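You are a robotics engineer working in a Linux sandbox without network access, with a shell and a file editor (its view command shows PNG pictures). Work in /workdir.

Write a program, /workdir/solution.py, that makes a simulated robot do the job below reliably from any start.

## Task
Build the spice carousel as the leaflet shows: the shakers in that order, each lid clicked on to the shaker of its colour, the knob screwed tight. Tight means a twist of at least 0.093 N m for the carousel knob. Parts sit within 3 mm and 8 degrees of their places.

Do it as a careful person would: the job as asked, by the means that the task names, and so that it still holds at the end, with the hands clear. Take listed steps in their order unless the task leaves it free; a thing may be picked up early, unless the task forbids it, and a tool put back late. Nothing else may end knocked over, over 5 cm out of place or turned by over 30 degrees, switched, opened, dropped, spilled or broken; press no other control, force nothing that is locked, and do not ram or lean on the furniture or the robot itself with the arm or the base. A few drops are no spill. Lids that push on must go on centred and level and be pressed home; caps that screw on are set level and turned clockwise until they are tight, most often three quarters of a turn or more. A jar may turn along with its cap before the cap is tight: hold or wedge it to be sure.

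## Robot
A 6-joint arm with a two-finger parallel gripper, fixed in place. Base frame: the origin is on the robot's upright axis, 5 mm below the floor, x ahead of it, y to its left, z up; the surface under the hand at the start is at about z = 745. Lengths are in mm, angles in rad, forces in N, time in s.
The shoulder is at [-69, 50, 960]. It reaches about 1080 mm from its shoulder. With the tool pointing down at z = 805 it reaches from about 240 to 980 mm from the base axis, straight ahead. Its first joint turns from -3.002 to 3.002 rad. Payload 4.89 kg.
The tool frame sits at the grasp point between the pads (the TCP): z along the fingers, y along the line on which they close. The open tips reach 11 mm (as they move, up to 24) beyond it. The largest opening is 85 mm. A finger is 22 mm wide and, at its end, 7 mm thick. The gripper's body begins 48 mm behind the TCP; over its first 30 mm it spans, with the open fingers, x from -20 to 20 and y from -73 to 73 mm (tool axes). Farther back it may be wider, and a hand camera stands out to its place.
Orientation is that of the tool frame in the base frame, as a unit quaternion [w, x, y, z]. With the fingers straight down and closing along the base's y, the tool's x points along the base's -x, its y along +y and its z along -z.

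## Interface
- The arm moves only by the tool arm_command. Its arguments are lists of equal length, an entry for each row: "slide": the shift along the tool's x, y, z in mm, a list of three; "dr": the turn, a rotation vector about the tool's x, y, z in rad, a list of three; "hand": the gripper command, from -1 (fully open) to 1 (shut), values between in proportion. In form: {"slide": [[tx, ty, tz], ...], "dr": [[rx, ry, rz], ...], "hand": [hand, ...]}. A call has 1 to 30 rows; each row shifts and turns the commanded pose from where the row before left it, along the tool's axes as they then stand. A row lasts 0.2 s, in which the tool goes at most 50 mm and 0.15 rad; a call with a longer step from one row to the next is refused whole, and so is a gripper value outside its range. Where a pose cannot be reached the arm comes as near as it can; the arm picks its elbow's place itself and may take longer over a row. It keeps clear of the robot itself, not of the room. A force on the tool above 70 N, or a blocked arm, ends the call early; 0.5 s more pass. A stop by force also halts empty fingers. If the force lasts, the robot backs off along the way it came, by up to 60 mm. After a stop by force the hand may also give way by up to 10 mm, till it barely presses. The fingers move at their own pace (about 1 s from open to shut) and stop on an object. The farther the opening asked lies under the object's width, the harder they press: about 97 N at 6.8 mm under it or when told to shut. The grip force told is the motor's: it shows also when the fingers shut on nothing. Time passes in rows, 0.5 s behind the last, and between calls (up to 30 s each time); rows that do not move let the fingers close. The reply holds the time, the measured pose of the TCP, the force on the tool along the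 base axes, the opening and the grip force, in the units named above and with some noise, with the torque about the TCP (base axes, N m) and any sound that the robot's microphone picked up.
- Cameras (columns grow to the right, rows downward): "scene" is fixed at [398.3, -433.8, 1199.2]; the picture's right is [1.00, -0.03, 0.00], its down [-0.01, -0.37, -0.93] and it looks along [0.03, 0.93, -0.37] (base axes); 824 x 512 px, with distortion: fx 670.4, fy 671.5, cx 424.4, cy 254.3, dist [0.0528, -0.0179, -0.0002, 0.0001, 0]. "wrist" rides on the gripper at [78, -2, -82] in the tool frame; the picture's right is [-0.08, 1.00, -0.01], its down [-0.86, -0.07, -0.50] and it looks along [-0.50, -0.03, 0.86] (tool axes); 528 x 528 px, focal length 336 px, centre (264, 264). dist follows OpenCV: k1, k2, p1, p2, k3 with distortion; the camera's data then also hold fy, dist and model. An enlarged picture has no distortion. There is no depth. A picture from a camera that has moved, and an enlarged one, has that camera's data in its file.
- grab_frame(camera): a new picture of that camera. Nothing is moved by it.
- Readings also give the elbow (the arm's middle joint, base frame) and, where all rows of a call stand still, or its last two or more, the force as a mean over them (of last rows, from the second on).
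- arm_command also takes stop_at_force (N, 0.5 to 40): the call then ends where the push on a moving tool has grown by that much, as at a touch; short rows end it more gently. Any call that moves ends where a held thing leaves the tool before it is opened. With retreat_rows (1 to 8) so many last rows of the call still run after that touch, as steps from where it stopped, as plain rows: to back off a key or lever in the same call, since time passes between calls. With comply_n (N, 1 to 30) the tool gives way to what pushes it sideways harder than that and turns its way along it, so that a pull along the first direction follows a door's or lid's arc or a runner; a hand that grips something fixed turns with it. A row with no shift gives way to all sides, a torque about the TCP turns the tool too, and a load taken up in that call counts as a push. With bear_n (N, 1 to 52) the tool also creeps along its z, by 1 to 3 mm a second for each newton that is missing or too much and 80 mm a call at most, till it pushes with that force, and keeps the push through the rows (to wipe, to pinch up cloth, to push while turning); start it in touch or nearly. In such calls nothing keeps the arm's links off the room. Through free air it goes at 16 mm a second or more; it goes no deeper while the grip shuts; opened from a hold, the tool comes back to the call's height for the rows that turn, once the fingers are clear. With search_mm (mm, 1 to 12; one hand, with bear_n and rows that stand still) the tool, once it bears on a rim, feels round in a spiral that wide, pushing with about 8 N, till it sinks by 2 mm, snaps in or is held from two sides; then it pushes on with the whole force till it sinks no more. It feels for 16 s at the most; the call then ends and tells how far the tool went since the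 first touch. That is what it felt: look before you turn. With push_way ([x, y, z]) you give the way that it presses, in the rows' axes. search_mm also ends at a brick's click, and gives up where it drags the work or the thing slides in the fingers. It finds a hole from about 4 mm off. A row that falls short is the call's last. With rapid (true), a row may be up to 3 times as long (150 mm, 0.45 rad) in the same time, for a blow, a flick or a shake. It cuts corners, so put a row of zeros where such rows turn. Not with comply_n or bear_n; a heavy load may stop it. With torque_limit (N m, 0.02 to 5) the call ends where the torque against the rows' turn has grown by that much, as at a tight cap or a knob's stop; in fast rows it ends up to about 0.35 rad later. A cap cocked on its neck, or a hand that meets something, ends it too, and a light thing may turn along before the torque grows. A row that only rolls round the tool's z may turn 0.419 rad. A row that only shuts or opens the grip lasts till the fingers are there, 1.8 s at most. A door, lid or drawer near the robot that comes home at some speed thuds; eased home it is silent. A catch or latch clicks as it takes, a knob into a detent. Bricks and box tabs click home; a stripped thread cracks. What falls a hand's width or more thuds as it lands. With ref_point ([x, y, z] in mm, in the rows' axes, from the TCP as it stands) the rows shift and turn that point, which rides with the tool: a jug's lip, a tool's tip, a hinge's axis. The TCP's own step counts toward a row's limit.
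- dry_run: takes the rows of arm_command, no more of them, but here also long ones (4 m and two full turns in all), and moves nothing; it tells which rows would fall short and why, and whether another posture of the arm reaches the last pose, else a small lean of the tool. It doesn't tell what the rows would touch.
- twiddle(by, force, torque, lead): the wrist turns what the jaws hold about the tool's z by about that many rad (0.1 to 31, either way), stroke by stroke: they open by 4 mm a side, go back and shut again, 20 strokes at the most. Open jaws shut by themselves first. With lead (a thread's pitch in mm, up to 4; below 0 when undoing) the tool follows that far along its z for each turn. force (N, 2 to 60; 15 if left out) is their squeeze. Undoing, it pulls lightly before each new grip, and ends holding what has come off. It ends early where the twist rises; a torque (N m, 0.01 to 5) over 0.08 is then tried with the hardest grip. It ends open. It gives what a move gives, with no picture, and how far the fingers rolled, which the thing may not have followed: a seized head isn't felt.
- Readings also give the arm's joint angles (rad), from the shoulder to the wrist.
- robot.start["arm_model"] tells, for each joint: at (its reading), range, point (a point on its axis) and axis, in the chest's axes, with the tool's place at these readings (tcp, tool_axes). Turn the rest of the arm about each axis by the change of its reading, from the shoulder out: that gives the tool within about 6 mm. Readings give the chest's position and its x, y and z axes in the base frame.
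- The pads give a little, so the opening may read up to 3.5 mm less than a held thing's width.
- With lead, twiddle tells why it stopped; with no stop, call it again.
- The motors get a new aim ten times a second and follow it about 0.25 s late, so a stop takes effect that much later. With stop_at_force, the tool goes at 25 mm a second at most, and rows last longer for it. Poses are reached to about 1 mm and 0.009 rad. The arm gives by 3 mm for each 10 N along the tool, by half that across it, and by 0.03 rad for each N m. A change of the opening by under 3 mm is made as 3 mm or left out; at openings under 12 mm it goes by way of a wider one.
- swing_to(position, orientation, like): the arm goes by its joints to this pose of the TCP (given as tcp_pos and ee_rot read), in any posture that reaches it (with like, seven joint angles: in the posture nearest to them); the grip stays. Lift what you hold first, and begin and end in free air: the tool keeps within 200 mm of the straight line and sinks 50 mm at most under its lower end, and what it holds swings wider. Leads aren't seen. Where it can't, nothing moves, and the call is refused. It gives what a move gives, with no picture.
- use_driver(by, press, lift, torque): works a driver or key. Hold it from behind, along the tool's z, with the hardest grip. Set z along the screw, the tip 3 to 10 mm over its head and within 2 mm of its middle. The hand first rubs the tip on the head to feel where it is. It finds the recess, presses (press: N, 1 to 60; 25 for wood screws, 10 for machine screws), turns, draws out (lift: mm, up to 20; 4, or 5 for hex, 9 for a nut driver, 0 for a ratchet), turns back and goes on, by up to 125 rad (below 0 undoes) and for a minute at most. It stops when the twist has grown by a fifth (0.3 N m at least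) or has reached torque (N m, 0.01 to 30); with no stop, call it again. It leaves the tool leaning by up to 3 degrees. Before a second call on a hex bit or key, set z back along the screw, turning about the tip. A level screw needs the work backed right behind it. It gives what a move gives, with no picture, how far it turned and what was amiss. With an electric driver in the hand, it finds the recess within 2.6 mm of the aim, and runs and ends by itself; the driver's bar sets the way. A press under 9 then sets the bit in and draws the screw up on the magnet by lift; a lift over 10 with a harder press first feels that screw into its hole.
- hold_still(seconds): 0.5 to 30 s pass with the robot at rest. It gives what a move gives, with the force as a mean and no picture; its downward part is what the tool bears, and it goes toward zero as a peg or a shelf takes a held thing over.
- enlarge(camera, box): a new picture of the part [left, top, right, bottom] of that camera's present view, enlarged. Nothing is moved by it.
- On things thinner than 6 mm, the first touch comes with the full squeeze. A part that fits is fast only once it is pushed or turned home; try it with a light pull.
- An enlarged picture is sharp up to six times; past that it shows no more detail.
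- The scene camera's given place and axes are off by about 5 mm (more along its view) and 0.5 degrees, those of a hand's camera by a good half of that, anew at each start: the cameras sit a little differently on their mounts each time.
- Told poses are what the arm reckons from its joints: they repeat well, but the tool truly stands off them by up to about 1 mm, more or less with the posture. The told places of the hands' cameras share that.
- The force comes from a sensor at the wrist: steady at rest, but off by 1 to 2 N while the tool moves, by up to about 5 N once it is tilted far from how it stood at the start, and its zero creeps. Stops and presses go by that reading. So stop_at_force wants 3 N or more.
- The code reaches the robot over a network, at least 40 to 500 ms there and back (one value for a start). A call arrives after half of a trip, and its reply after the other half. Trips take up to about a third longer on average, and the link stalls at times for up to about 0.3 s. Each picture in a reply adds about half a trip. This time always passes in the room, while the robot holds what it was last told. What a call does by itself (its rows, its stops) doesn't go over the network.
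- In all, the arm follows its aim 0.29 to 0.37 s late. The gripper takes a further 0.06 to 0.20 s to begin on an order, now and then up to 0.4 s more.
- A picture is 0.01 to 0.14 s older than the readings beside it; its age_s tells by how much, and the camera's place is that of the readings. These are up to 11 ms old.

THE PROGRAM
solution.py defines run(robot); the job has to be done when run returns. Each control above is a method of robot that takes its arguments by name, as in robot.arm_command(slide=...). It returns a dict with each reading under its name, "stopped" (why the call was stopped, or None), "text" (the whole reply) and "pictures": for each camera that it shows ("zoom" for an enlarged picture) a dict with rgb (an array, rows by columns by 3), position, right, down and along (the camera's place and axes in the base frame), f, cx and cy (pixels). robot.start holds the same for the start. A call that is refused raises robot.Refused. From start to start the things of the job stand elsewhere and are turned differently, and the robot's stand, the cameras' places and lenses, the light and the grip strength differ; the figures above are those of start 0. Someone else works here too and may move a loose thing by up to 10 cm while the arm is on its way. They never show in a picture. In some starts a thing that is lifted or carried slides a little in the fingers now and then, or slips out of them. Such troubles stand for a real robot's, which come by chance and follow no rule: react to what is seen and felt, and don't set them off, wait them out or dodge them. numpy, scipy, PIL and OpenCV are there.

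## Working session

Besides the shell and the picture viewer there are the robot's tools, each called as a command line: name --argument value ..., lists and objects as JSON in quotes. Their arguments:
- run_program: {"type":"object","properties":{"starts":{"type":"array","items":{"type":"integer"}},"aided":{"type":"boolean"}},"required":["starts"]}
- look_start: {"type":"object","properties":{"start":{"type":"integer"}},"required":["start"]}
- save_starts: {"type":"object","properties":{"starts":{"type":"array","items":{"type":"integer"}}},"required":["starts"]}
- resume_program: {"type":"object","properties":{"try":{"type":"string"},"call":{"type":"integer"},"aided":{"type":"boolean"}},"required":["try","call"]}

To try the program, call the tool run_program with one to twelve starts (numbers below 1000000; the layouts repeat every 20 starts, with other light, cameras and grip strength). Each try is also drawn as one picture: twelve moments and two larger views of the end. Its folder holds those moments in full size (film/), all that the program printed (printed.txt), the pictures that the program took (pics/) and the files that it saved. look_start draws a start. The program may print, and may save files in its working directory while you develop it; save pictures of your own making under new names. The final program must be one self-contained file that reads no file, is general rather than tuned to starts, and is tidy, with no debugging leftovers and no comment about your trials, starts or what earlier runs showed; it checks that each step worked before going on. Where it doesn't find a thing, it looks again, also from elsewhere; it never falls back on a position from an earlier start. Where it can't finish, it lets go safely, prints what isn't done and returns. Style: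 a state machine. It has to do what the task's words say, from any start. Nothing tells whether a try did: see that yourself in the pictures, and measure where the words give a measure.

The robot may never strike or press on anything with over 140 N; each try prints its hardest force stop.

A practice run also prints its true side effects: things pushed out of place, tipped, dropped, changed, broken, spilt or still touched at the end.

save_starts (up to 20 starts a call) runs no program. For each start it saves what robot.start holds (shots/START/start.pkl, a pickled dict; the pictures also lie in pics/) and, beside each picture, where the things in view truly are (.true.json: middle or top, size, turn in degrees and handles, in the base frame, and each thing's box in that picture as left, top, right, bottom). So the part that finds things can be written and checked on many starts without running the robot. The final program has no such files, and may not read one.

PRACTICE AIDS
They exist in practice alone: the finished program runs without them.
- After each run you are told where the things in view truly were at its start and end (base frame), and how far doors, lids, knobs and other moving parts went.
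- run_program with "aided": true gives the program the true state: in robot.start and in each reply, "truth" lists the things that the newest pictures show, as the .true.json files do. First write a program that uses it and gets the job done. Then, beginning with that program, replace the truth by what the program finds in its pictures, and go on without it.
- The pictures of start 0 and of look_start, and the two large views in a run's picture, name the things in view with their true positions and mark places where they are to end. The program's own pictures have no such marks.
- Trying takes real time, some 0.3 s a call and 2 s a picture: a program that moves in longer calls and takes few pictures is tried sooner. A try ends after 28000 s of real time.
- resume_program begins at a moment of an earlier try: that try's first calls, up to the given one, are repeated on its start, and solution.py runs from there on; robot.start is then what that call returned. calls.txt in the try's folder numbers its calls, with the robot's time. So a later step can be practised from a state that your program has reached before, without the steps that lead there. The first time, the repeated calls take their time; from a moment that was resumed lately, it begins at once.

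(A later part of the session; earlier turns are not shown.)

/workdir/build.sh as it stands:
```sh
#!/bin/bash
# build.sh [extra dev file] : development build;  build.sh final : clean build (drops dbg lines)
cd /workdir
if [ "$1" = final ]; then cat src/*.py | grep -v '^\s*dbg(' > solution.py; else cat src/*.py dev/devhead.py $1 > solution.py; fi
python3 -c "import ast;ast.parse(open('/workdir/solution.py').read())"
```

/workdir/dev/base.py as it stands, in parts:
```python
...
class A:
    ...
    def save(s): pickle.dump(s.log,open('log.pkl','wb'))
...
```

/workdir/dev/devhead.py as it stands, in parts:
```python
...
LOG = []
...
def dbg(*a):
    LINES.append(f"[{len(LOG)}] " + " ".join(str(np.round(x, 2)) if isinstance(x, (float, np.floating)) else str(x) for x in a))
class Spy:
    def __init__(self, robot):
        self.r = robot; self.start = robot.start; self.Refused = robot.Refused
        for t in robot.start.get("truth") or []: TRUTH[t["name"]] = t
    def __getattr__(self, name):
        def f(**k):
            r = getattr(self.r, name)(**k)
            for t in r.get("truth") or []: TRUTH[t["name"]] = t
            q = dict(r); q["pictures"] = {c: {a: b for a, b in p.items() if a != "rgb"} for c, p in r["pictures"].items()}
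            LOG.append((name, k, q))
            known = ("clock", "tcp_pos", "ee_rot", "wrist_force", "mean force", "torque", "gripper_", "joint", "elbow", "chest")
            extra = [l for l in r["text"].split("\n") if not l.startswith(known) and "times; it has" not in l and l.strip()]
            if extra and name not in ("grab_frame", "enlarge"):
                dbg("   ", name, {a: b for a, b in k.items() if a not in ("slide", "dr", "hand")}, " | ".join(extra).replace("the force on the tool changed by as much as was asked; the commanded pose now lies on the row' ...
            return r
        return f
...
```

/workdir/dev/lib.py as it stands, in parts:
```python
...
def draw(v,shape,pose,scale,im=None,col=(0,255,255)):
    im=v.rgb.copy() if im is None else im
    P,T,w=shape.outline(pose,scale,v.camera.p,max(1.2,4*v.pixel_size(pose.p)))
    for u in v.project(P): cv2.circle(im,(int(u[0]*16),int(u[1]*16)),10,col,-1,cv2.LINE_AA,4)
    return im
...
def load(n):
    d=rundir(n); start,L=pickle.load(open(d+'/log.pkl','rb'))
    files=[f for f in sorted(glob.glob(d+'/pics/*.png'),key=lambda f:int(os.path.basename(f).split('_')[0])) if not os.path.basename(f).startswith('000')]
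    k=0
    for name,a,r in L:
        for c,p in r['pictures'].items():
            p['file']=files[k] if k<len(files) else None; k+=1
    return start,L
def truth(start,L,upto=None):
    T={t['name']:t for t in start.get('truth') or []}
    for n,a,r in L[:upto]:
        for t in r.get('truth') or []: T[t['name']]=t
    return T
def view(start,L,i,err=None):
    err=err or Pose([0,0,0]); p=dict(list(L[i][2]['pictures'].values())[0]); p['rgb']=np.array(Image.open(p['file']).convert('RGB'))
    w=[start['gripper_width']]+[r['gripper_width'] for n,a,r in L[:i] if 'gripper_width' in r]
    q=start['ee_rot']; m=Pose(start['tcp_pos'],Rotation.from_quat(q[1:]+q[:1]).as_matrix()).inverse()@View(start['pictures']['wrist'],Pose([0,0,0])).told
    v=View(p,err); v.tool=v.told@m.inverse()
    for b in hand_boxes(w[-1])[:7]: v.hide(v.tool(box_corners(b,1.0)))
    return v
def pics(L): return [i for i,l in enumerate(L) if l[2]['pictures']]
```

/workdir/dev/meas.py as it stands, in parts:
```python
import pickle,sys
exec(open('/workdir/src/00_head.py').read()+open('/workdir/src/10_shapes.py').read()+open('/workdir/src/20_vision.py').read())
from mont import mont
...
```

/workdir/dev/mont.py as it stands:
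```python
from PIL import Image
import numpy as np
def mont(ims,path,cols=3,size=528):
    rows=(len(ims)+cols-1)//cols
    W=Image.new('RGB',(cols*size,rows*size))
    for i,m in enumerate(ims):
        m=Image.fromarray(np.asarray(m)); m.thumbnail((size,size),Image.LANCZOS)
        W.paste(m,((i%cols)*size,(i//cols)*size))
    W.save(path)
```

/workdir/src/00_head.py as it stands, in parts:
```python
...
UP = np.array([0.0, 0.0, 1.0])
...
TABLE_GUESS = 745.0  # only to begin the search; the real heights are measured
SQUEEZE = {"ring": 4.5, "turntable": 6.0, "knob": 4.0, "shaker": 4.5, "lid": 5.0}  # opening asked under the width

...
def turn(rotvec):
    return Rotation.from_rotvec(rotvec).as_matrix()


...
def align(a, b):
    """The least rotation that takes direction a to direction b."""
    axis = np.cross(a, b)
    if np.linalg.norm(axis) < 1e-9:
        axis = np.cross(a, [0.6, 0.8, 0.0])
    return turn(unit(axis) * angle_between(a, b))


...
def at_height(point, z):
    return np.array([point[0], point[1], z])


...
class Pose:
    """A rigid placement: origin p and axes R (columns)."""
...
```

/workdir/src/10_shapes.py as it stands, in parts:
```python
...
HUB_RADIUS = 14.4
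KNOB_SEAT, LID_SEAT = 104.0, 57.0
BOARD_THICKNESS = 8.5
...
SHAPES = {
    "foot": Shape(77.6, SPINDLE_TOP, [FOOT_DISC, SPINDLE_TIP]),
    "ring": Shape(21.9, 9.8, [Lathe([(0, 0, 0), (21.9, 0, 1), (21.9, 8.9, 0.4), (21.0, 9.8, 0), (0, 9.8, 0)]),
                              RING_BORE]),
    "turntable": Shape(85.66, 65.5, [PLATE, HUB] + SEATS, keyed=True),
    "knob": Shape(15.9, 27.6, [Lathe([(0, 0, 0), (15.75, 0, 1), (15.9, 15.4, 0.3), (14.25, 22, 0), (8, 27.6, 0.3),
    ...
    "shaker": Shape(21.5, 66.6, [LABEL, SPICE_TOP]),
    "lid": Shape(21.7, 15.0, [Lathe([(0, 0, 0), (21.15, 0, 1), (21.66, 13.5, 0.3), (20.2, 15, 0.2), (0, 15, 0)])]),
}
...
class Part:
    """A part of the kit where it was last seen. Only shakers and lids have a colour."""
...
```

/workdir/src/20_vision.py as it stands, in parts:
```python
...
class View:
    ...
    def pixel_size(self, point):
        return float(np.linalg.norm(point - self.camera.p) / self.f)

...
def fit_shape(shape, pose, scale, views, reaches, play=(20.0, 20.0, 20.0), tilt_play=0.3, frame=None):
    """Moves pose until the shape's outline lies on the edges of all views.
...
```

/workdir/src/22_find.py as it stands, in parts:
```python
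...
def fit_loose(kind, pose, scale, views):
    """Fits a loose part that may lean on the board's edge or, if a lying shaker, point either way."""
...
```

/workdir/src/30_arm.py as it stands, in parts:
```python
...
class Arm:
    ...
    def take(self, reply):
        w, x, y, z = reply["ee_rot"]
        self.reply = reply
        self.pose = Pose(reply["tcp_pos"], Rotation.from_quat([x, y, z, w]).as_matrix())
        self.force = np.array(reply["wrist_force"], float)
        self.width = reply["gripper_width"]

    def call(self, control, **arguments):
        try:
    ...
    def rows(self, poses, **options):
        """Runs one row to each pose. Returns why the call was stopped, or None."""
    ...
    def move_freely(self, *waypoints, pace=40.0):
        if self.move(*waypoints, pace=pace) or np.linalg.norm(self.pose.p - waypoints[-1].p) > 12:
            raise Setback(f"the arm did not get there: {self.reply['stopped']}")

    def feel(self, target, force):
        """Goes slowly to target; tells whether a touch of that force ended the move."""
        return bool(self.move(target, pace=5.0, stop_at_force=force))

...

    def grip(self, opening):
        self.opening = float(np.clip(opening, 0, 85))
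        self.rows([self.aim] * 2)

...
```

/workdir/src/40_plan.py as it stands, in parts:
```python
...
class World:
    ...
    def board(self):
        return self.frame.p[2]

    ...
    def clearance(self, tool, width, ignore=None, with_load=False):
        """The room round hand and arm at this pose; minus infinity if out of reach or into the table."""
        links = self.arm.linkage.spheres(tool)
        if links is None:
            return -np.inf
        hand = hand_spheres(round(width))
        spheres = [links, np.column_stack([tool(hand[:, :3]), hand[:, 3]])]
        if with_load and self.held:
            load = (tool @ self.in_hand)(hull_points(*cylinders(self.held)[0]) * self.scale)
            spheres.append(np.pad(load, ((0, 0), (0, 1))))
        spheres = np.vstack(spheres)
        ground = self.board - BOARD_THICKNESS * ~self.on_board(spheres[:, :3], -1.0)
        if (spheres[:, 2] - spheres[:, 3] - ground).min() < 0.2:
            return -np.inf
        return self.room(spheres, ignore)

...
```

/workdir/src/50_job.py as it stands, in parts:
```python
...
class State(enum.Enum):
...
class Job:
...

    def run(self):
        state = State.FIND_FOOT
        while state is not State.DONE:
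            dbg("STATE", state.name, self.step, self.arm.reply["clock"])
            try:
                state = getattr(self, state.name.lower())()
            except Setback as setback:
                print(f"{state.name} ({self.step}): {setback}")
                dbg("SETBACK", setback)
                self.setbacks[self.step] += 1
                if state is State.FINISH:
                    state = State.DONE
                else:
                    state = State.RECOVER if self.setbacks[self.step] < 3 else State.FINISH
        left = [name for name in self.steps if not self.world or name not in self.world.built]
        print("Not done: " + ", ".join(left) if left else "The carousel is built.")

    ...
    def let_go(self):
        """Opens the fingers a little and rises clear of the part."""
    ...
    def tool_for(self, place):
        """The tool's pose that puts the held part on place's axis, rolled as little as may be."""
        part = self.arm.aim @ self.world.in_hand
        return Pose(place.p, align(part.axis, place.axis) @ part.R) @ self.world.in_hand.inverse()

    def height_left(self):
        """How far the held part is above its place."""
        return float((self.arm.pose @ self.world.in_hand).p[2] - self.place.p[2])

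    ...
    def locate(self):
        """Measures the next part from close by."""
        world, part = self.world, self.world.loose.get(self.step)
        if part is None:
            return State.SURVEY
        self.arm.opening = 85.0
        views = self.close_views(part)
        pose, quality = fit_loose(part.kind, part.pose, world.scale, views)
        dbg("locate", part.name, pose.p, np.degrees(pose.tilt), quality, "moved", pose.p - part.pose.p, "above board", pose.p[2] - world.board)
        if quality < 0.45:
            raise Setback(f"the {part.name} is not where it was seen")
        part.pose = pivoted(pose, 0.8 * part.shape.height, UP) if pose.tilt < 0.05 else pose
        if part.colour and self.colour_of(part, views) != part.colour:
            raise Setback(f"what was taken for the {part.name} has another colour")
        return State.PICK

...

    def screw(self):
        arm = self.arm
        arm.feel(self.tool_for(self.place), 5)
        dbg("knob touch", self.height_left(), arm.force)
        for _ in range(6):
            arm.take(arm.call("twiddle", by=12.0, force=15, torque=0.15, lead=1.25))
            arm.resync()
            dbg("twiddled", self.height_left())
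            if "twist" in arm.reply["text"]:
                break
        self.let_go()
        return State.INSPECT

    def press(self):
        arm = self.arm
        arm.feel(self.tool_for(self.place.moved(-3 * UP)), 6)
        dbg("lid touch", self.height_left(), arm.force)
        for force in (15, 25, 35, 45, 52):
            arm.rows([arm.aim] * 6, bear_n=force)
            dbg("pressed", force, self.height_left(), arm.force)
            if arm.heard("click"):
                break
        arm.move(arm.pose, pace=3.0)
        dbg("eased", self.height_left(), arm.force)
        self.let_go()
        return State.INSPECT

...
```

```bash
cd /workdir && sed -n 53,60p runs/008_start19/dbg.txt | cut -c1-500; head -6 runs/008_start19/dbg.txt | cut -c1-300; python3 -c "
exec(open('dev/lib.py').read())
s,L=load('8_19')
T=truth(s,L)
for k,t in T.items(): print({a:b for a,b in t.items() if a not in ('box','boxes')})
for i in (105,106,107,108,109):
    print(i,L[i][0],L[i][2]['text'][:900].replace('\n',' | '))
"
```

```text
[107]     twiddle {'by': 12.0, 'force': 15, 'torque': 0.15, 'lead': 1.25} fingers rolled: 12.008 | strokes: 5 [642.1, -39.5, 885.1] [0.1, -0.2, 0.0] [0.02, -0.01, -0.02] 45.2
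[107] twiddled 7.64
[108]     twiddle {'by': 12.0, 'force': 15, 'torque': 0.15, 'lead': 1.25} fingers rolled: 12.008 | strokes: 5 [641.9, -39.5, 883.9] [-0.1, 0.0, -0.3] [-0.01, -0.04, -0.02] 45.2
[108] twiddled 6.45
[109]     twiddle {'by': 12.0, 'force': 15, 'torque': 0.15, 'lead': 1.25} fingers rolled: 8.692 | strokes: 5 | stopped: the twist at the wrist rose to the torque asked for [642.2, -38.7, 883.0] [0.0, 0.6, 0.0] [-0.09, 0.0, -0.01] 44.8
[109] twiddled 5.55
[111] STATE INSPECT knob 320.2
[115] inspect knob [0.11 1.   1.67] 0.63 0.6
[0] STATE FIND_FOOT ring 0.0
[13] cal [642.77 -39.55 750.5 ] 97.06 [ 0.18  2.12 -1.96] [0.12 0.03 0.12] 0.62 5
[13] STATE READ_LEAFLET ring 21.4
[19] leaflet [ -5.76 160.57  -0.94  30.2   -4.72] 3.89
[19] leaflet tints [[1.0, 0.2], [-0.4, -0.6], [0.3, -0.7], [-0.0, -0.0], [-0.4, 0.4]] [[1.5, 0.4], [-0.7, -0.8], [0.3, -1.3], [-0.1, 0.0], [-0.7, 0.6]]
[19] STATE SURVEY ring 32.0
{'name': 'bearing ring', 'centre': [642.0, -39.0, 779.0], 'size': [43.0, 43.0, 10.0], 'yaw': -42.0, 'tilt': 0, 'foot_top_z': [774.0, 784.0]}
{'name': 'spice turntable', 'centre': [642.0, -38.0, 816.0], 'size': [167.0, 167.0, 64.0], 'yaw': -180.0, 'tilt': 0, 'foot_top_z': [784.0, 848.0]}
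{'name': 'red paprika shaker', 'centre': [590.0, -21.0, 824.0], 'size': [42.0, 42.0, 65.0], 'yaw': 100.0, 'tilt': 0, 'foot_top_z': [792.0, 857.0]}
{'name': 'green marjoram shaker', 'centre': [611.0, -83.0, 824.0], 'size': [42.0, 42.0, 65.0], 'yaw': -120.0, 'tilt': 0, 'foot_top_z': [792.0, 857.0]}
{'name': 'yellow caraway shaker', 'centre': [675.0, -83.0, 824.0], 'size': [42.0, 42.0, 65.0], 'yaw': 69.0, 'tilt': 0, 'foot_top_z': [792.0, 857.0]}
{'name': 'black pepper shaker', 'centre': [695.0, -22.0, 824.0], 'size': [42.0, 42.0, 65.0], 'yaw': -151.0, 'tilt': 0, 'foot_top_z': [792.0, 857.0]}
{'name': 'blue garlic shaker', 'centre': [643.0, 17.0, 824.0], 'size': [42.0, 42.0, 65.0], 'yaw': 139.0, 'tilt': 0, 'foot_top_z': [792.0, 857.0]}
{'name': 'red shaker lid', 'centre': [479.0, -263.0, 757.0], 'size': [42.0, 42.0, 15.0], 'yaw': 151.0, 'tilt': 0, 'foot_top_z': [750.0, 765.0]}
{'name': 'green shaker lid', 'centre': [742.0, -380.0, 757.0], 'size': [42.0, 42.0, 15.0], 'yaw': -70.0, 'tilt': 0, 'foot_top_z': [750.0, 765.0]}
{'name': 'yellow shaker lid', 'centre': [473.0, 241.0, 757.0], 'size': [42.0, 42.0, 15.0], 'yaw': 55.0, 'tilt': 0, 'foot_top_z': [750.0, 765.0]}
{'name': 'black shaker lid', 'centre': [456.0, 32.0, 755.0], 'size': [42.0, 42.0, 15.0], 'yaw': 125.0, 'tilt': 17, 'foot_top_z': [739.0, 770.0]}
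{'name': 'blue shaker lid', 'centre': [505.0, -399.0, 749.0], 'size': [42.0, 42.0, 15.0], 'yaw': 167.0, 'tilt': 0, 'foot_top_z': [742.0, 756.0]}
{'name': 'carousel knob', 'centre': [642.0, -39.0, 868.0], 'size': [31.0, 31.0, 27.0], 'yaw': 168.0, 'tilt': 0, 'foot_top_z': [854.0, 881.0]}
{'name': 'carousel foot', 'centre': [642.0, -39.0, 809.0], 'size': [151.0, 151.0, 117.0], 'yaw': -109.0, 'tilt': 0, 'foot_top_z': [750.0, 867.0]}
{'name': 'carousel parts board', 'centre': [622.0, -39.0, 746.0], 'size': [683.0, 315.0, 8.0], 'yaw': -91.0, 'tilt': 0, 'foot_top_z': [742.0, 750.0]}
{'name': 'spice carousel leaflet', 'centre': [898.0, -41.0, 874.0], 'size': [420.0, 193.0, 265.0], 'yaw': -92.0, 'tilt': 0, 'foot_top_z': [742.0, 1007.0]}
105 arm_command clock: 171.6 | tcp_pos: [642.7, -39.9, 886.0] | ee_rot: [-0.002, 0.028, 1.0, -0.001] | wrist_force: [-0.7, -0.2, 0.9] | torque: [0.04, -0.1, 0.0] | gripper_width: 30.8 | gripper_force: 35.2 | joint angles: [-0.298, 0.363, 0.0, 1.831, 2.19, 1.573, -0.243] | elbow: [206.9, -38.2, 1356.9] | joints allow a turn about the tool's z of: [3.142, -2.793] | chest position: [-0.1, 0.0, 960.0] | chest axes: [[1.0, 0.0, 0.0], [0.0, 1.0, 0.0], [0.0, 0.0, 1.0]] | stopped in row 4: the force on the tool changed by as much as was asked; the commanded pose now lies on the row's line, as far along as the tool got
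106 twiddle clock: 215.0 | tcp_pos: [642.1, -39.5, 885.1] | ee_rot: [0.001, 0.969, 0.249, 0.003] | wrist_force: [0.1, -0.2, 0.0] | mean force: [-0.05, -0.17, 0.07] | torque: [0.02, -0.01, -0.02] | gripper_width: 45.2 | gripper_force: 0.0 | joint angles: [-0.3, 0.36, 0.0, 1.843, 2.21, 1.569, 2.339] | elbow: [204.9, -37.9, 1358.1] | chest position: [-0.1, 0.0, 960.0] | chest axes: [[1.0, 0.0, 0.0], [0.0, 1.0, 0.0], [0.0, 0.0, 1.0]] | fingers rolled: 12.008 | strokes: 5
107 twiddle clock: 267.9 | tcp_pos: [641.9, -39.5, 883.9] | ee_rot: [0.003, 0.86, 0.51, -0.003] | wrist_force: [-0.1, 0.0, -0.3] | mean force: [-0.02, 0.0, -0.07] | torque: [-0.01, -0.04, -0.02] | gripper_width: 45.2 | gripper_force: 0.0 | joint angles: [-0.297, 0.365, 0.0, 1.836, 2.203, 1.578, 1.775] | elbow: [206.9, -38.0, 1356.9] | chest position: [-0.1, 0.0, 960.0] | chest axes: [[1.0, 0.0, 0.0], [0.0, 1.0, 0.0], [0.0, 0.0, 1.0]] | fingers rolled: 12.008 | strokes: 5
108 twiddle clock: 317.6 | tcp_pos: [642.2, -38.7, 883.0] | ee_rot: [-0.003, 0.239, 0.971, -0.005] | wrist_force: [0.0, 0.6, 0.0] | mean force: [0.08, 0.59, -0.17] | torque: [-0.09, 0.0, -0.01] | gripper_width: 44.8 | gripper_force: 0.0 | joint angles: [-0.295, 0.368, 0.0, 1.833, 2.196, 1.58, 0.187] | elbow: [209.1, -38.0, 1356.0] | chest position: [-0.1, 0.0, 960.0] | chest axes: [[1.0, 0.0, 0.0], [0.0, 1.0, 0.0], [0.0, 0.0, 1.0]] | fingers rolled: 8.692 | strokes: 5 | stopped: the twist at the wrist rose to the torque asked for
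109 arm_command clock: 318.7 | tcp_pos: [642.2, -38.7, 883.0] | ee_rot: [-0.003, 0.239, 0.971, -0.005] | wrist_force: [-0.2, 0.4, 0.0] | mean force: [0.07, 0.52, -0.18] | torque: [-0.07, -0.04, -0.01] | gripper_width: 40.8 | gripper_force: 0.0 | joint angles: [-0.295, 0.368, 0.0, 1.833, 2.196, 1.58, 0.187] | elbow: [209.1, -38.0, 1356.0] | joints allow a turn about the tool's z of: [2.793, -3.142] | chest position: [-0.1, 0.0, 960.0] | chest axes: [[1.0, 0.0, 0.0], [0.0, 1.0, 0.0], [0.0, 0.0, 1.0]]
```

View /workdir/runs/008_start19/film.png

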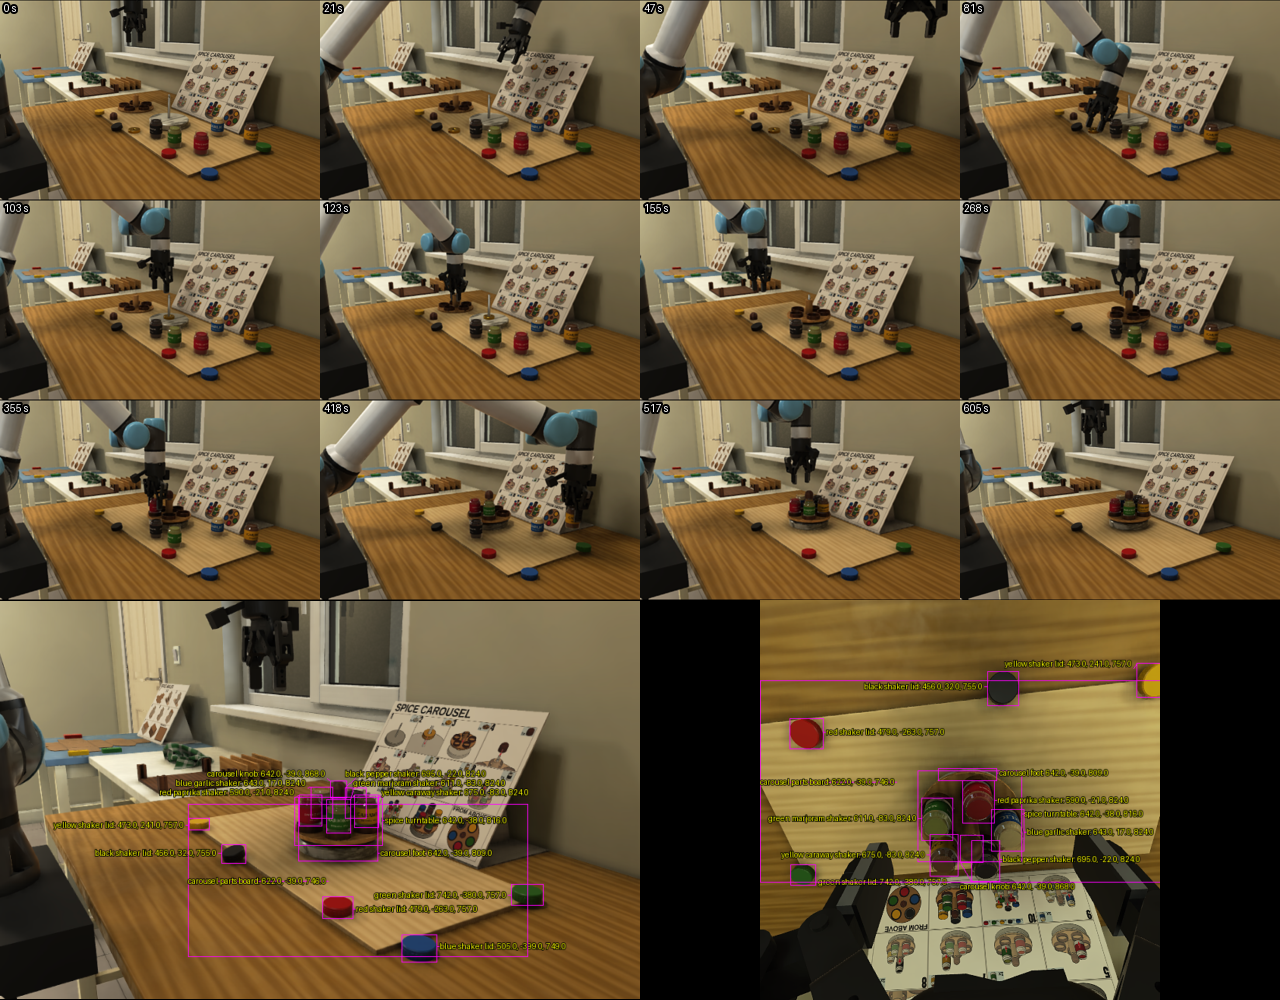

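```bash
cd /workdir && sed -n 104,112p runs/008_start19/calls.txt | cut -c1-200; cat > dev/k1.py <<'EOF'
def devrun(robot):
    def cmd(n, rz=0.0, dz=0.0, w=24.0, **k):
        r = robot.arm_command(slide=[[0,0,dz]]*n, dr=[[0,0,rz]]*n, hand=[1-w/42.5]*n, **k)
        return r
    def show(tag, r):
        T={t['name']:t for t in robot.grab_frame(camera='scene').get('truth') or []} if tag.endswith('*') else {}
        extra=[l for l in r['text'].split('\n') if l.startswith(('stopped','sound','heard')) or 'crack' in l or 'click' in l]
        print(tag, r['clock'], r['tcp_pos'], 'j7', r['joint angles'][-1], 'F', r['wrist_force'], 'T', r['torque'], r['gripper_width'], r['gripper_force'], [e[:60] for e in extra], [(k[9:13],T[k]['yaw'],T[k]['foot_top_z'][0]) for k in ('carousel foot','carousel knob') if k in T])
    print(robot.start.keys())
    r=cmd(2,w=45); show('start*',r)
    j=r['joint angles'][-1]
    r=cmd(12,rz=(-2.8-j)/12,w=45); show('back',r)
    for stroke in range(3):
        r=cmd(3,w=26); show('grip*',r)
        r=cmd(28,rz=0.2,dz=0.2*1.25/6.283,w=26,torque_limit=0.04); show('roll*',r)
        if r['stopped']: break
        r=cmd(3,w=45); r=cmd(14,rz=-0.4,w=45); show('back',r)
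    r=cmd(3,w=45); j=r['joint angles'][-1]; r=cmd(14,rz=(-2.0-j)/14,w=45); show('back',r)
    r=cmd(4,w=20); show('grip*',r)
    r=cmd(8,w=20,bear_n=15); show('bear*',r)
    for i in range(40):
        r=cmd(2,rz=0.025,w=20); show('step'+'*'*(i%4==3),r)
        if 'crack' in r['text']: print(r['text']); break
EOF
./build.sh dev/k1.py
```

```text
104 169.0 s arm_command
105 170.1 s arm_command
106 171.6 s arm_command
107 215.0 s twiddle
108 267.9 s twiddle
109 317.6 s twiddle
110 318.7 s arm_command
111 320.2 s arm_command
112 322.0 s arm_command
```

resume_program --try "008_start19" --call 108 --aided true

```text
start 19: the program ran to its end; ended at 353 s after 69 calls; force stops 0; side effects: carousel knob is still touched; picture: runs/009_start19/film.png
truly, at the start (base frame, mm): bearing ring middle [491.0, -37.0, 755.0], turned -10.0 degrees; spice turntable middle [647.0, 229.0, 782.0], turned -132.0 degrees; red paprika shaker middle [568.0, -298.0, 783.0], turned 68.0 degrees; green marjoram shaker middle [534.0, -217.0, 783.0], turned 151.0 degrees; yellow caraway shaker middle [749.0, -329.0, 783.0], turned 69.0 degrees; black pepper shaker middle [527.0, -125.0, 783.0], turned 164.0 degrees; blue garlic shaker middle [715.0, -220.0, 783.0], turned 26.0 degrees; red shaker lid middle [479.0, -263.0, 757.0], turned 151.0 degrees; green shaker lid middle [742.0, -380.0, 757.0], turned -70.0 degrees; yellow shaker lid middle [473.0, 241.0, 757.0], turned 55.0 degrees; black shaker lid middle [456.0, 32.0, 755.0], turned 125.0 degrees; blue shaker lid middle [505.0, -399.0, 749.0], turned 167.0 degrees; carousel knob middle [492.0, 136.0, 764.0], turned -96.0 degrees; carousel foot middle [642.0, -39.0, 809.0], turned -91.0 degrees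; carousel parts board middle [622.0, -39.0, 746.0], turned -91.0 degrees; spice carousel leaflet middle [898.0, -41.0, 874.0], turned -92.0 degrees
truly, at the end (base frame, mm): spice turntable middle [644.0, -40.0, 816.0], turned 143.0 degrees; red paprika shaker middle [568.0, -298.0, 783.0], turned 68.0 degrees; green marjoram shaker middle [534.0, -217.0, 783.0], turned 151.0 degrees; yellow caraway shaker middle [749.0, -329.0, 783.0], turned 69.0 degrees; black pepper shaker middle [527.0, -125.0, 783.0], turned 164.0 degrees; blue garlic shaker middle [715.0, -220.0, 783.0], turned 26.0 degrees; red shaker lid middle [479.0, -263.0, 757.0], turned 151.0 degrees; green shaker lid middle [742.0, -380.0, 757.0], turned -70.0 degrees; yellow shaker lid middle [473.0, 241.0, 757.0], turned 55.0 degrees; black shaker lid middle [456.0, 32.0, 755.0], turned 125.0 degrees; blue shaker lid middle [505.0, -399.0, 749.0], turned 167.0 degrees; carousel knob middle [643.0, -39.0, 868.0], turned 125.0 degrees; carousel foot middle [643.0, -39.0, 809.0], turned -148.0 degrees; carousel parts board middle [622.0, -39.0, 746.0], turned -91.0 degrees; spice carousel leaflet middle [898.0, -41.0, 874.0], turned -92.0 degrees
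 68.6 [] []
step 327.6 [643.4, -39.5, 881.2] j7 -1.07 F [-0.1, 0.0, 8.6] T [-0.04, -0.03, 0.59] 30.8 68.8 [] []
step* 328.8 [643.3, -39.6, 881.0] j7 -1.016 F [-0.7, -1.2, 8.6] T [0.05, -0.12, 0.5] 30.8 68.8 [] [('foot', -110.0, 750.0), ('knob', 163.0, 854.0)]
step 330.1 [643.1, -39.8, 880.9] j7 -0.963 F [-0.4, -0.8, 8.4] T [-0.05, -0.01, 0.35] 30.8 67.9 [] []
step 331.2 [643.2, -39.7, 880.8] j7 -0.911 F [1.6, 0.7, 8.4] T [0.04, -0.02, 0.29] 30.4 66.6 [] []
step 332.4 [643.0, -39.7, 880.6] j7 -0.86 F [-0.5, -1.1, 8.2] T [-0.03, 0.03, 0.22] 30.4 65.7 [] []
step* 333.5 [643.1, -39.7, 880.5] j7 -0.813 F [1.8, 0.3, 6.6] T [-0.04, -0.03, 0.43] 30.8 65.0 [] [('foot', -110.0, 750.0), ('knob', 163.0, 854.0)]
step 334.8 [643.0, -39.7, 880.2] j7 -0.773 F [0.5, -0.8, 7.0] T [-0.07, 0.0, 0.61] 30.8 65.2 [] []
step 336.0 [643.0, -39.5, 880.1] j7 -0.726 F [-1.0, 2.7, 6.8] T [-0.2, -0.09, 0.59] 30.8 65.2 [] []
step 337.1 [643.0, -39.6, 880.1] j7 -0.67 F [-0.2, -0.7, 8.0] T [0.01, 0.1, 0.51] 30.8 64.5 [] []
step* 338.3 [642.8, -39.7, 880.1] j7 -0.62 F [1.0, 0.6, 6.5] T [-0.02, -0.01, 0.63] 30.4 65.4 [] [('foot', -117.0, 750.0), ('knob', 156.0, 854.0)]
step 339.6 [643.0, -39.6, 880.1] j7 -0.574 F [2.3, 0.2, 6.3] T [0.01, 0.06, 0.53] 30.4 65.4 [] []
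step 340.7 [642.9, -39.8, 880.1] j7 -0.518 F [-0.3, -0.8, 7.1] T [-0.09, 0.13, 0.58] 30.4 66.0 [] []
step 341.9 [643.1, -39.4, 880.2] j7 -0.473 F [-1.9, 1.2, 7.0] T [-0.19, -0.17, 0.55] 30.4 65.1 [] []
step* 343.1 [642.9, -39.5, 880.2] j7 -0.415 F [-2.8, 0.2, 7.3] T [-0.03, -0.06, 0.48] 30.4 65.5 [] [('foot', -128.0, 750.0), ('knob', 145.0, 854.0)]
step 344.5 [643.0, -39.8, 880.2] j7 -0.37 F [-1.9, -1.0, 7.3] T [0.04, 0.02, 0.55] 30.4 65.2 [] []
step 345.6 [642.8, -39.4, 880.2] j7 -0.323 F [-2.0, 0.8, 7.1] T [-0.02, 0.04, 0.59] 30.4 65.6 [] []
step 346.7 [642.9, -39.8, 880.2] j7 -0.269 F [-1.3, 1.8, 7.0] T [-0.06, -0.08, 0.58] 30.4 65.6 [] []
step* 347.9 [642.9, -39.7, 880.2] j7 -0.222 F [-0.7, -0.2, 7.0] T [-0.08, 0.0, 0.62] 30.4 65.7 [] [('foot', -138.0, 750.0), ('knob', 135.0, 854.0)]
step 349.2 [643.1, -39.7, 880.2] j7 -0.169 F [1.0, 0.4, 6.9] T [-0.19, -0.01, 0.59] 30.4 65.7 [] []
step 350.6 [643.1, -39.7, 880.1] j7 -0.115 F [0.7, -0.4, 6.9] T [-0.25, 0.16, 0.55] 30.4 66.5 [] []
step 351.8 [642.8, -39.5, 880.1] j7 -0.075 F [-0.3, -0.4, 7.5] T [-0.17, -0.1, 0.65] 30.4 65.9 [] []
step* 352.9 [643.0, -39.6, 880.1] j7 -0.021 F [-0.3, 2.1, 7.4] T [-0.09, -0.04, 0.56] 30.4 65.8 [] [('foot', -148.0, 750.0), ('knob', 125.0, 854.0)]
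```

```bash
cd /workdir && head -32 runs/009_start19/printed.txt | cut -c1-260; grep -i -c crack runs/009_start19/dbg.txt; cut -c1-300 runs/009_start19/dbg.txt | head
```

```text
dict_keys(['stopped', 'text', 'clock', 'tcp_pos', 'ee_rot', 'wrist_force', 'mean force', 'torque', 'gripper_width', 'gripper_force', 'joint angles', 'elbow', 'chest position', 'chest axes', 'fingers rolled', 'strokes', 'truth', 'pictures', 'arm_model'])
start* 269.0 [642.1, -39.5, 883.8] j7 1.775 F [-0.3, 0.1, 0.0] T [-0.03, -0.07, -0.03] 45.2 0.0 [] [('foot', -91.0, 750.0), ('knob', -50.0, 856.0)]
back 272.4 [642.1, -39.5, 883.5] j7 -2.798 F [-0.1, 0.4, -0.5] T [-0.04, -0.02, 0.0] 45.2 0.0 [] []
grip* 274.4 [642.2, -39.6, 883.5] j7 -2.8 F [-0.2, 0.5, -0.4] T [-0.08, -0.04, 0.01] 30.4 36.7 [] [('foot', -91.0, 750.0), ('knob', -50.0, 856.0)]
roll* 281.7 [642.3, -39.7, 882.5] j7 2.8 F [0.5, 0.1, -2.7] T [-0.04, 0.01, -0.02] 30.4 36.5 [] [('foot', -91.0, 750.0), ('knob', -11.0, 855.0)]
back 288.1 [642.0, -39.7, 883.3] j7 -2.805 F [-0.2, 0.1, 0.2] T [-0.03, -0.06, -0.02] 45.2 0.1 [] []
grip* 290.0 [641.8, -39.3, 883.4] j7 -2.794 F [-0.7, 0.2, 0.3] T [-0.01, -0.12, -0.01] 30.8 44.0 [] [('foot', -91.0, 750.0), ('knob', -11.0, 855.0)]
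roll* 294.4 [642.4, -39.6, 882.8] j7 -0.148 F [0.1, 0.0, -0.1] T [0.02, -0.03, -0.06] 30.8 43.5 ['stopped in row 15: the torque grew by the amount asked; the '] [('foot', -91.0, 750.0), ('knob', -163.0, 854.0)]
back 299.9 [642.3, -39.7, 882.9] j7 -1.997 F [-0.1, -0.1, 0.5] T [0.02, -0.04, -0.01] 44.8 0.1 [] []
grip* 302.2 [642.1, -39.8, 882.9] j7 -1.995 F [-0.8, 0.1, 0.6] T [-0.05, 0.01, -0.02] 30.4 66.4 [] [('foot', -91.0, 750.0), ('knob', -163.0, 854.0)]
bear* 304.7 [642.1, -39.7, 882.9] j7 -1.993 F [-2.9, 1.3, 14.4] T [-0.03, 0.22, -0.08] 30.4 66.1 [] [('foot', -91.0, 750.0), ('knob', -163.0, 854.0)]
step 306.1 [642.2, -39.8, 882.9] j7 -1.953 F [-3.2, 1.3, 13.7] T [-0.04, 0.16, 0.04] 30.4 66.1 [] []
step 307.3 [642.1, -39.8, 882.8] j7 -1.901 F [-3.6, 0.5, 14.0] T [0.03, 0.1, 0.05] 30.4 66.2 [] []
step 308.4 [642.1, -39.8, 882.8] j7 -1.852 F [-3.1, 1.0, 13.9] T [-0.04, 0.17, 0.05] 30.4 66.7 [] []
step* 309.6 [642.1, -39.7, 882.8] j7 -1.801 F [-3.2, 0.3, 13.5] T [0.03, 0.14, 0.07] 30.4 65.9 [] [('foot', -91.0, 750.0), ('knob', -174.0, 854.0)]
step 310.9 [642.1, -39.7, 882.8] j7 -1.752 F [-3.9, 0.2, 14.3] T [0.07, 0.06, 0.06] 30.4 65.8 [] []
step 312.1 [642.1, -39.7, 882.7] j7 -1.709 F [-3.6, 0.3, 13.3] T [0.04, 0.06, 0.17] 30.4 65.3 [] []
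step 313.2 [642.0, -39.6, 882.8] j7 -1.663 F [-3.5, 0.5, 12.8] T [-0.03, 0.11, 0.39] 30.4 64.8 [] []
step* 314.4 [642.0, -39.7, 882.5] j7 -1.623 F [-3.2, 0.2, 13.4] T [0.0, 0.14, 0.62] 30.4 64.9 [] [('foot', -91.0, 750.0), ('knob', -178.0, 854.0)]
step 315.8 [642.3, -39.5, 882.4] j7 -1.573 F [-2.4, 0.2, 10.4] T [0.02, 0.04, 0.7] 30.4 65.6 [] []
step 316.9 [643.1, -39.6, 882.4] j7 -1.527 F [-2.8, 0.1, 11.4] T [0.01, 0.11, 0.73] 30.4 65.4 [] []
step 318.0 [643.3, -39.6, 882.3] j7 -1.477 F [-2.5, 0.1, 9.8] T [-0.12, -0.12, 0.63] 30.4 65.2 [] []
step* 319.2 [643.0, -39.8, 882.2] j7 -1.428 F [0.0, 0.2, 10.7] T [-0.04, -0.1, 0.75] 30.8 65.2 [] [('foot', -100.0, 750.0), ('knob', 173.0, 854.0)]
step 320.5 [643.6, -39.5, 882.2] j7 -1.374 F [0.4, 1.3, 10.9] T [-0.13, -0.1, 0.65] 30.8 65.5 [] []
step 321.8 [643.5, -39.6, 882.2] j7 -1.33 F [0.0, 1.1, 10.7] T [-0.18, -0.14, 0.83] 30.8 66.1 [] []
step 322.9 [643.3, -39.8, 882.2] j7 -1.276 F [0.3, 1.0, 10.2] T [-0.17, -0.09, 0.69] 30.8 66.5 [] []
step* 324.0 [643.4, -39.6, 882.2] j7 -1.23 F [0.7, 1.4, 10.4] T [-0.14, -0.1, 0.7] 30.8 66.3 [] [('foot', -110.0, 750.0), ('knob', 163.0, 854.0)]
step 325.4 [643.3, -39.7, 881.9] j7 -1.176 F [-0.7, -0.9, 10.8] T [-0.05, 0.02, 0.72] 30.8 67.6 [] []
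step 326.5 [643.3, -39.7, 881.5] j7 -1.124 F [-0.5, 0.0, 10.7] T [-0.15, 0.01, 0.66] 30.8 68.6 [] []
step 327.6 [643.4, -39.5, 881.2] j7 -1.07 F [-0.1, 0.0, 8.6] T [-0.04, -0.03, 0.59] 30.8 68.8 [] []
step* 328.8 [643.3, -39.6, 881.0] j7 -1.016 F [-0.7, -1.2, 8.6] T [0.05, -0.12, 0.5] 30.8 68.8 [] [('foot', -110.0, 750.0), ('knob', 163.0, 854.0)]
step 330.1 [643.1, -39.8, 880.9] j7 -0.963 F [-0.4, -0.8, 8.4] T [-0.05, -0.01, 0.35] 30.8 67.9 [] []
0
[12]     arm_command {'torque_limit': 0.04} stopped in row 15: the torque grew by the amount asked; the commanded pose is now the measured one [642.4, -39.6, 882.8] [0.1, 0.0, -0.1] [0.02, -0.03, -0.06] 30.8
[69] real 209.85 cpu 0.84
```

```bash
cd /workdir && cat > dev/t6.py <<'EOF'
exec(open('dev/lib.py').read())
s,L=load('8_19')
err=Pose([0.18,2.12,-1.96],turn(np.radians([0.12,0.03,0.12])))
I=[i for i in pics(L) if 265<=i<271]
V=[view(s,L,i,err) for i in I]
sc=.9706
p,q=fit_loose('lid',Pose([480,-264,750]),sc,V); print(p.p,p.axis*57.3,q, p([0,0,15*sc]))
p2,q=fit_shape(SHAPES['lid'],Pose([480,-264,750]),sc,V,[3,2,1,.5,.5],tilt_play=1e-4); print(p2.p,q)
for v in V: print(v.camera.p, v.rgb.shape, v.pixel_size(p.p))
ims=[cv2.resize(draw(v,SHAPES['lid'],p,sc),(500,500)) for v in V]+[cv2.resize(v.rgb,(500,500)) for v in V]
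Image.fromarray(np.vstack([np.hstack(ims[:3]),np.hstack(ims[3:])])).save('v/lid1.png')
EOF
python3 dev/t6.py; grep 'locate' runs/008_start19/dbg.txt | cut -c1-200 | head -9
```

```text
[ 480.12 -264.28  748.45] [-1.43  1.56 57.26] 0.714106110140631 [ 479.76 -263.89  763.  ]
[ 479.87 -263.99  748.75] 0.700223397551101
[ 452.66 -168.79  940.6 ] (528, 528, 3) 0.1633817328020063
[ 386.16 -291.39  940.6 ] (528, 528, 3) 0.1664637174773007
[ 448.06 -244.89  961.6 ] (528, 528, 3) 0.16224280705392263
[41] locate ring [492.58 -37.76 749.33] 0.72 0.83 moved [0.41 0.04 0.57] above board -1.17
[67] locate turntable [648.11 229.34 749.92] 0.13 0.65 moved [ 0.2  -0.29 -0.17] above board -0.59
[93] locate knob [493.32 136.44 749.97] 0.48 0.68 moved [-1.44 -0.83  2.58] above board -0.54
[121] locate red shaker [ 568.72 -298.4   749.58] 0.4 0.69 moved [-1.08 -0.09 -0.21] above board -0.93
[150] locate green shaker [ 534.89 -217.8   749.3 ] 0.19 0.69 moved [-0.29 -0.97 -0.75] above board -1.2
[180] locate yellow shaker [ 749.69 -329.03  749.44] 1.13 0.61 moved [-1.32 -1.18 -2.39] above board -1.06
[212] locate black shaker [ 528.77 -125.25  749.06] 0.71 0.65 moved [ 0.67  0.06 -0.78] above board -1.45
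[242] locate blue shaker [ 715.26 -220.15  749.5 ] 0.22 0.63 moved [-0.46 -0.44 -0.33] above board -1.0
[271] locate red lid [ 480.1  -264.3   748.44] 2.03 0.72 moved [-2.1  -0.28  1.28] above board -2.07
```

View /workdir/v/lid1.png

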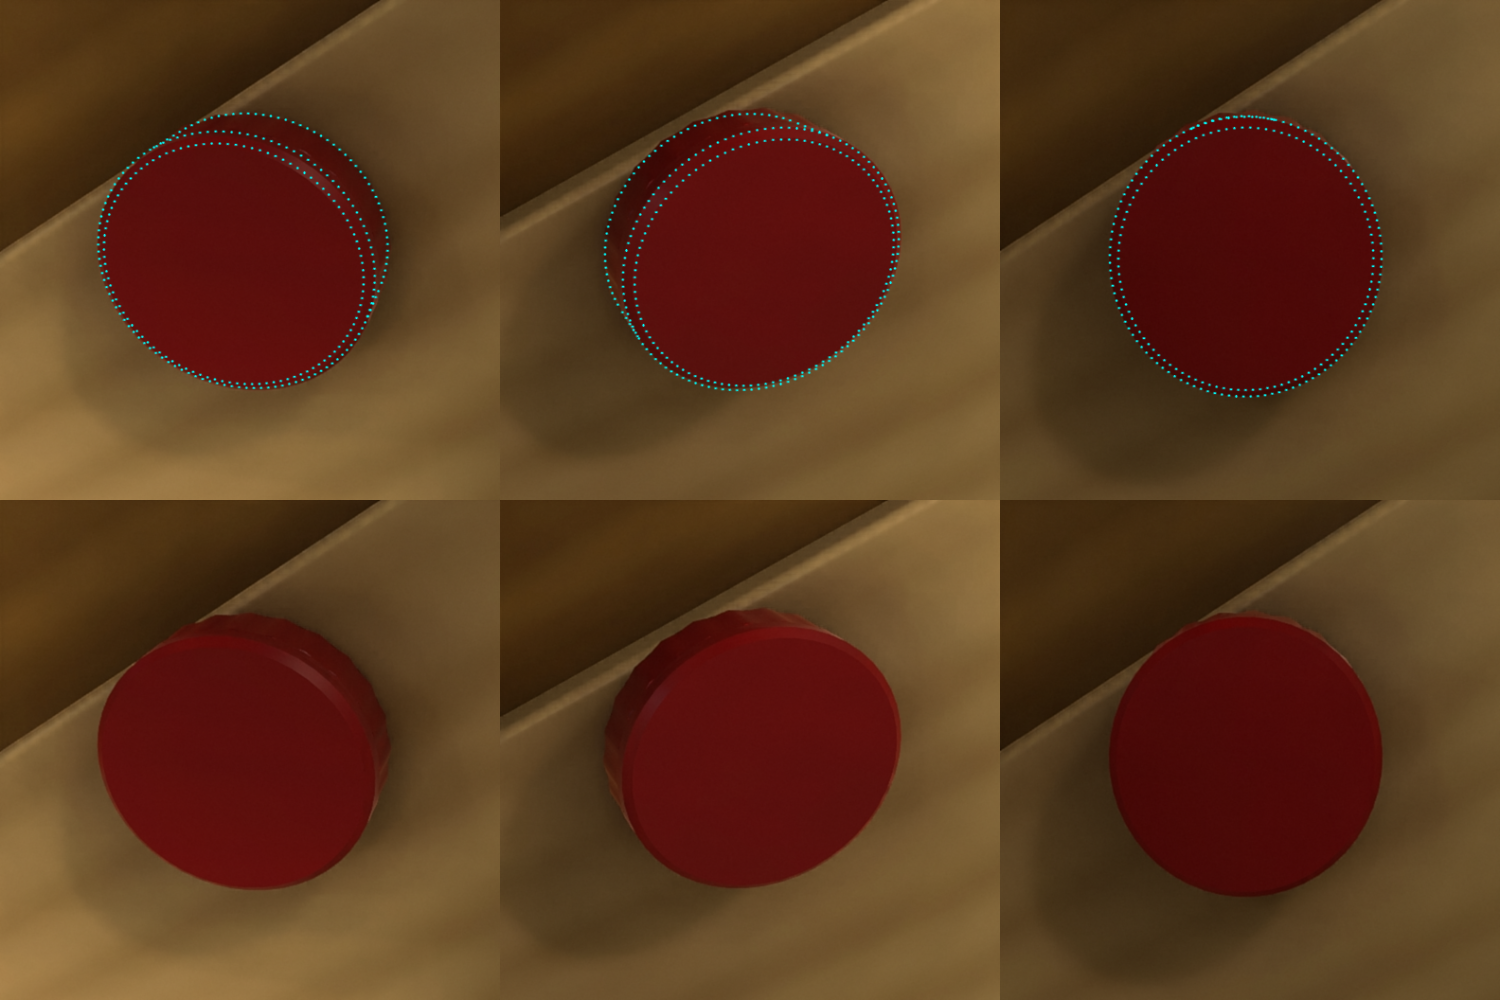

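```bash
cd /workdir && python3 - <<'EOF'
import re
def sub(f,a,b,n=1):
    s=open(f).read(); assert s.count(a)>=1,(f,a); open(f,'w').write(s.replace(a,b) if n==0 else s.replace(a,b,n))
sub('src/40_plan.py',"ground).min() < 0.2:","ground).min() < -1.5:")
sub('src/10_shapes.py',"KNOB_SEAT, LID_SEAT = 104.0, 57.0","KNOB_SEAT, LID_SEAT = 106.5, 57.0")
sub('src/10_shapes.py',"(21.15, 0, 1), (21.66, 13.5, 0.3)","(21.4, 0, 1), (21.66, 13.5, 0.3)")
sub('src/00_head.py','"knob": 4.0','"knob": 6.0')
sub('src/30_arm.py','''        self.width = reply["gripper_width"]
''','''        self.width = reply["gripper_width"]
        self.wrist = reply["joint angles"][-1]
''')
sub('src/30_arm.py','''    def grip(self, opening):''','''    def twist(self, centre, angle, step, **options):
        """Turns the hand clockwise about the upright line through centre; tells whether a torque ended the turn."""
        count = int(np.clip(np.ceil(abs(angle) / step), 1, 30))
        turns = [Pose(centre, turn(-UP * a)) @ Pose(-centre) for a in np.linspace(0, angle, count + 1)[1:]]
        return "torque" in (self.rows([t @ self.aim for t in turns], **options) or "")

    def grip(self, opening):''')
s=open('src/50_job.py').read()
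a=s.index("    def screw(self):"); b=s.index("    def press(self):")
s=s[:a]+'''    def screw(self):
        """Runs the knob down the thread stroke by stroke, and tightens it while pressing the foot on to the board."""
        world, arm, centre = self.world, self.arm, self.place.p
        girth = world.girth(world.held)
        arm.feel(self.tool_for(self.place), 5)
        dbg("knob touch", self.height_left(), arm.force)
        snug = False
        for _ in range(18):
            if snug:
                arm.rows([arm.aim] * 6, bear_n=15)
                if arm.twist(centre, 0.6, 0.02, bear_n=15, torque_limit=0.2):
                    dbg("tight", self.height_left())
                    break
                snug = False
            else:
                snug = arm.twist(centre, 2.1 - arm.wrist, 0.145, bear_n=4, torque_limit=0.05)
            dbg("stroke", self.height_left(), arm.wrist, arm.force)
            level = Pose(at_height(centre, arm.pose.p[2]), align(arm.aim.axis, -UP) @ arm.aim.R)
            arm.grip(girth + 8)
            arm.move_freely(level)
            arm.twist(centre, (-0.5 if snug else -2.1) - arm.wrist, 0.4)
            arm.grip(girth - SQUEEZE["knob"])
        self.let_go()
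        return State.INSPECT

'''+s[b:]
s=s.replace('''dbg("STATE", state.name, self.step, self.arm.reply["clock"])''','''dbg("STATE", state.name, self.step, self.arm.reply["clock"], snap(self, state))''')
s=s.replace("if pose.tilt < 0.05 else pose","if pose.tilt * part.shape.radius < 2 else pose")
open('src/50_job.py','w').write(s)
s=open('dev/devhead.py').read()
s=s.replace("class Spy:",'''SNAPS = {}
BASE = [0]
def freeze(o):
    if isinstance(o, Spy): return ("@robot",)
    if isinstance(o, View): return ("@", "View", {k: freeze(v) for k, v in vars(o).items() if k in ("told", "camera", "f", "c")})
    if isinstance(o, State): return ("@state", o.name)
    if type(o).__name__ in ("Job", "Arm", "World", "Pose", "Linkage"): return ("@", type(o).__name__, {k: freeze(v) for k, v in vars(o).items() if k not in ("scene", "reply")})
    if isinstance(o, Part): return ("@part", o.kind, freeze(o.pose), o.quality, o.colour)
    if type(o) is dict: return {k: freeze(v) for k, v in o.items()}
    if type(o) is list: return [freeze(v) for v in o]
    return o
def thaw(o, robot):
    if type(o) is tuple and o and isinstance(o[0], str) and o[0].startswith("@"):
        if o[0] == "@robot": return robot
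        if o[0] == "@state": return State[o[1]]
        if o[0] == "@part": return Part(o[1], thaw(o[2], robot), o[3], o[4])
        x = object.__new__(globals()[o[1]]); vars(x).update(thaw(o[2], robot))
        if o[1] == "View": x.rgb = np.zeros((528, 528, 3), np.uint8)
        return x
    if type(o) is dict: return {k: thaw(v, robot) for k, v in o.items()}
    if type(o) is list: return [thaw(v, robot) for v in o]
    return o
def snap(job, state):
    import copy
    SNAPS[BASE[0] + len(LOG), state.name] = copy.deepcopy(freeze(job))
    return ""
class Spy:''')
s=s.replace('f"[{len(LOG)}] "','f"[{BASE[0] + len(LOG)}] "')
s+='''    pickle.dump(SNAPS, open("snaps.pkl", "wb"))
'''
open('dev/devhead.py','w').write(s)
sub('src/50_job.py','''    def run(self):
        state = State.FIND_FOOT
''','''    def run(self, state=State.FIND_FOOT):
''')
EOF
cat > dev/mkresume.py <<'EOF'
import sys,pickle,base64,os
run,call=sys.argv[1],int(sys.argv[2]); a,b=run.split('_')
S=pickle.load(open(f'/workdir/runs/{int(a):03d}_start{b}/snaps.pkl','rb'))
keys=[k for k in S if k[0]==call and (len(sys.argv)<4 or sys.argv[3] in ('-',k[1]))]; k=keys[0]; print(k)
blob=base64.b64encode(pickle.dumps(S[k])).decode()
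extra=sys.argv[4] if len(sys.argv)>4 else 'pass'
open('/workdir/dev/resume_gen.py','w').write(f'''
def devrun(robot):
    import base64
    BASE[0] = {call}
    job = thaw(pickle.loads(base64.b64decode("{blob}")), robot)
    job.arm.reply = {{"clock": 0, "text": "", "stopped": None}}
    {extra}
    job.run(State["{k[1]}"])
''')
os.system('/workdir/build.sh dev/resume_gen.py')
EOF
./build.sh
```

```text
(no output)
```

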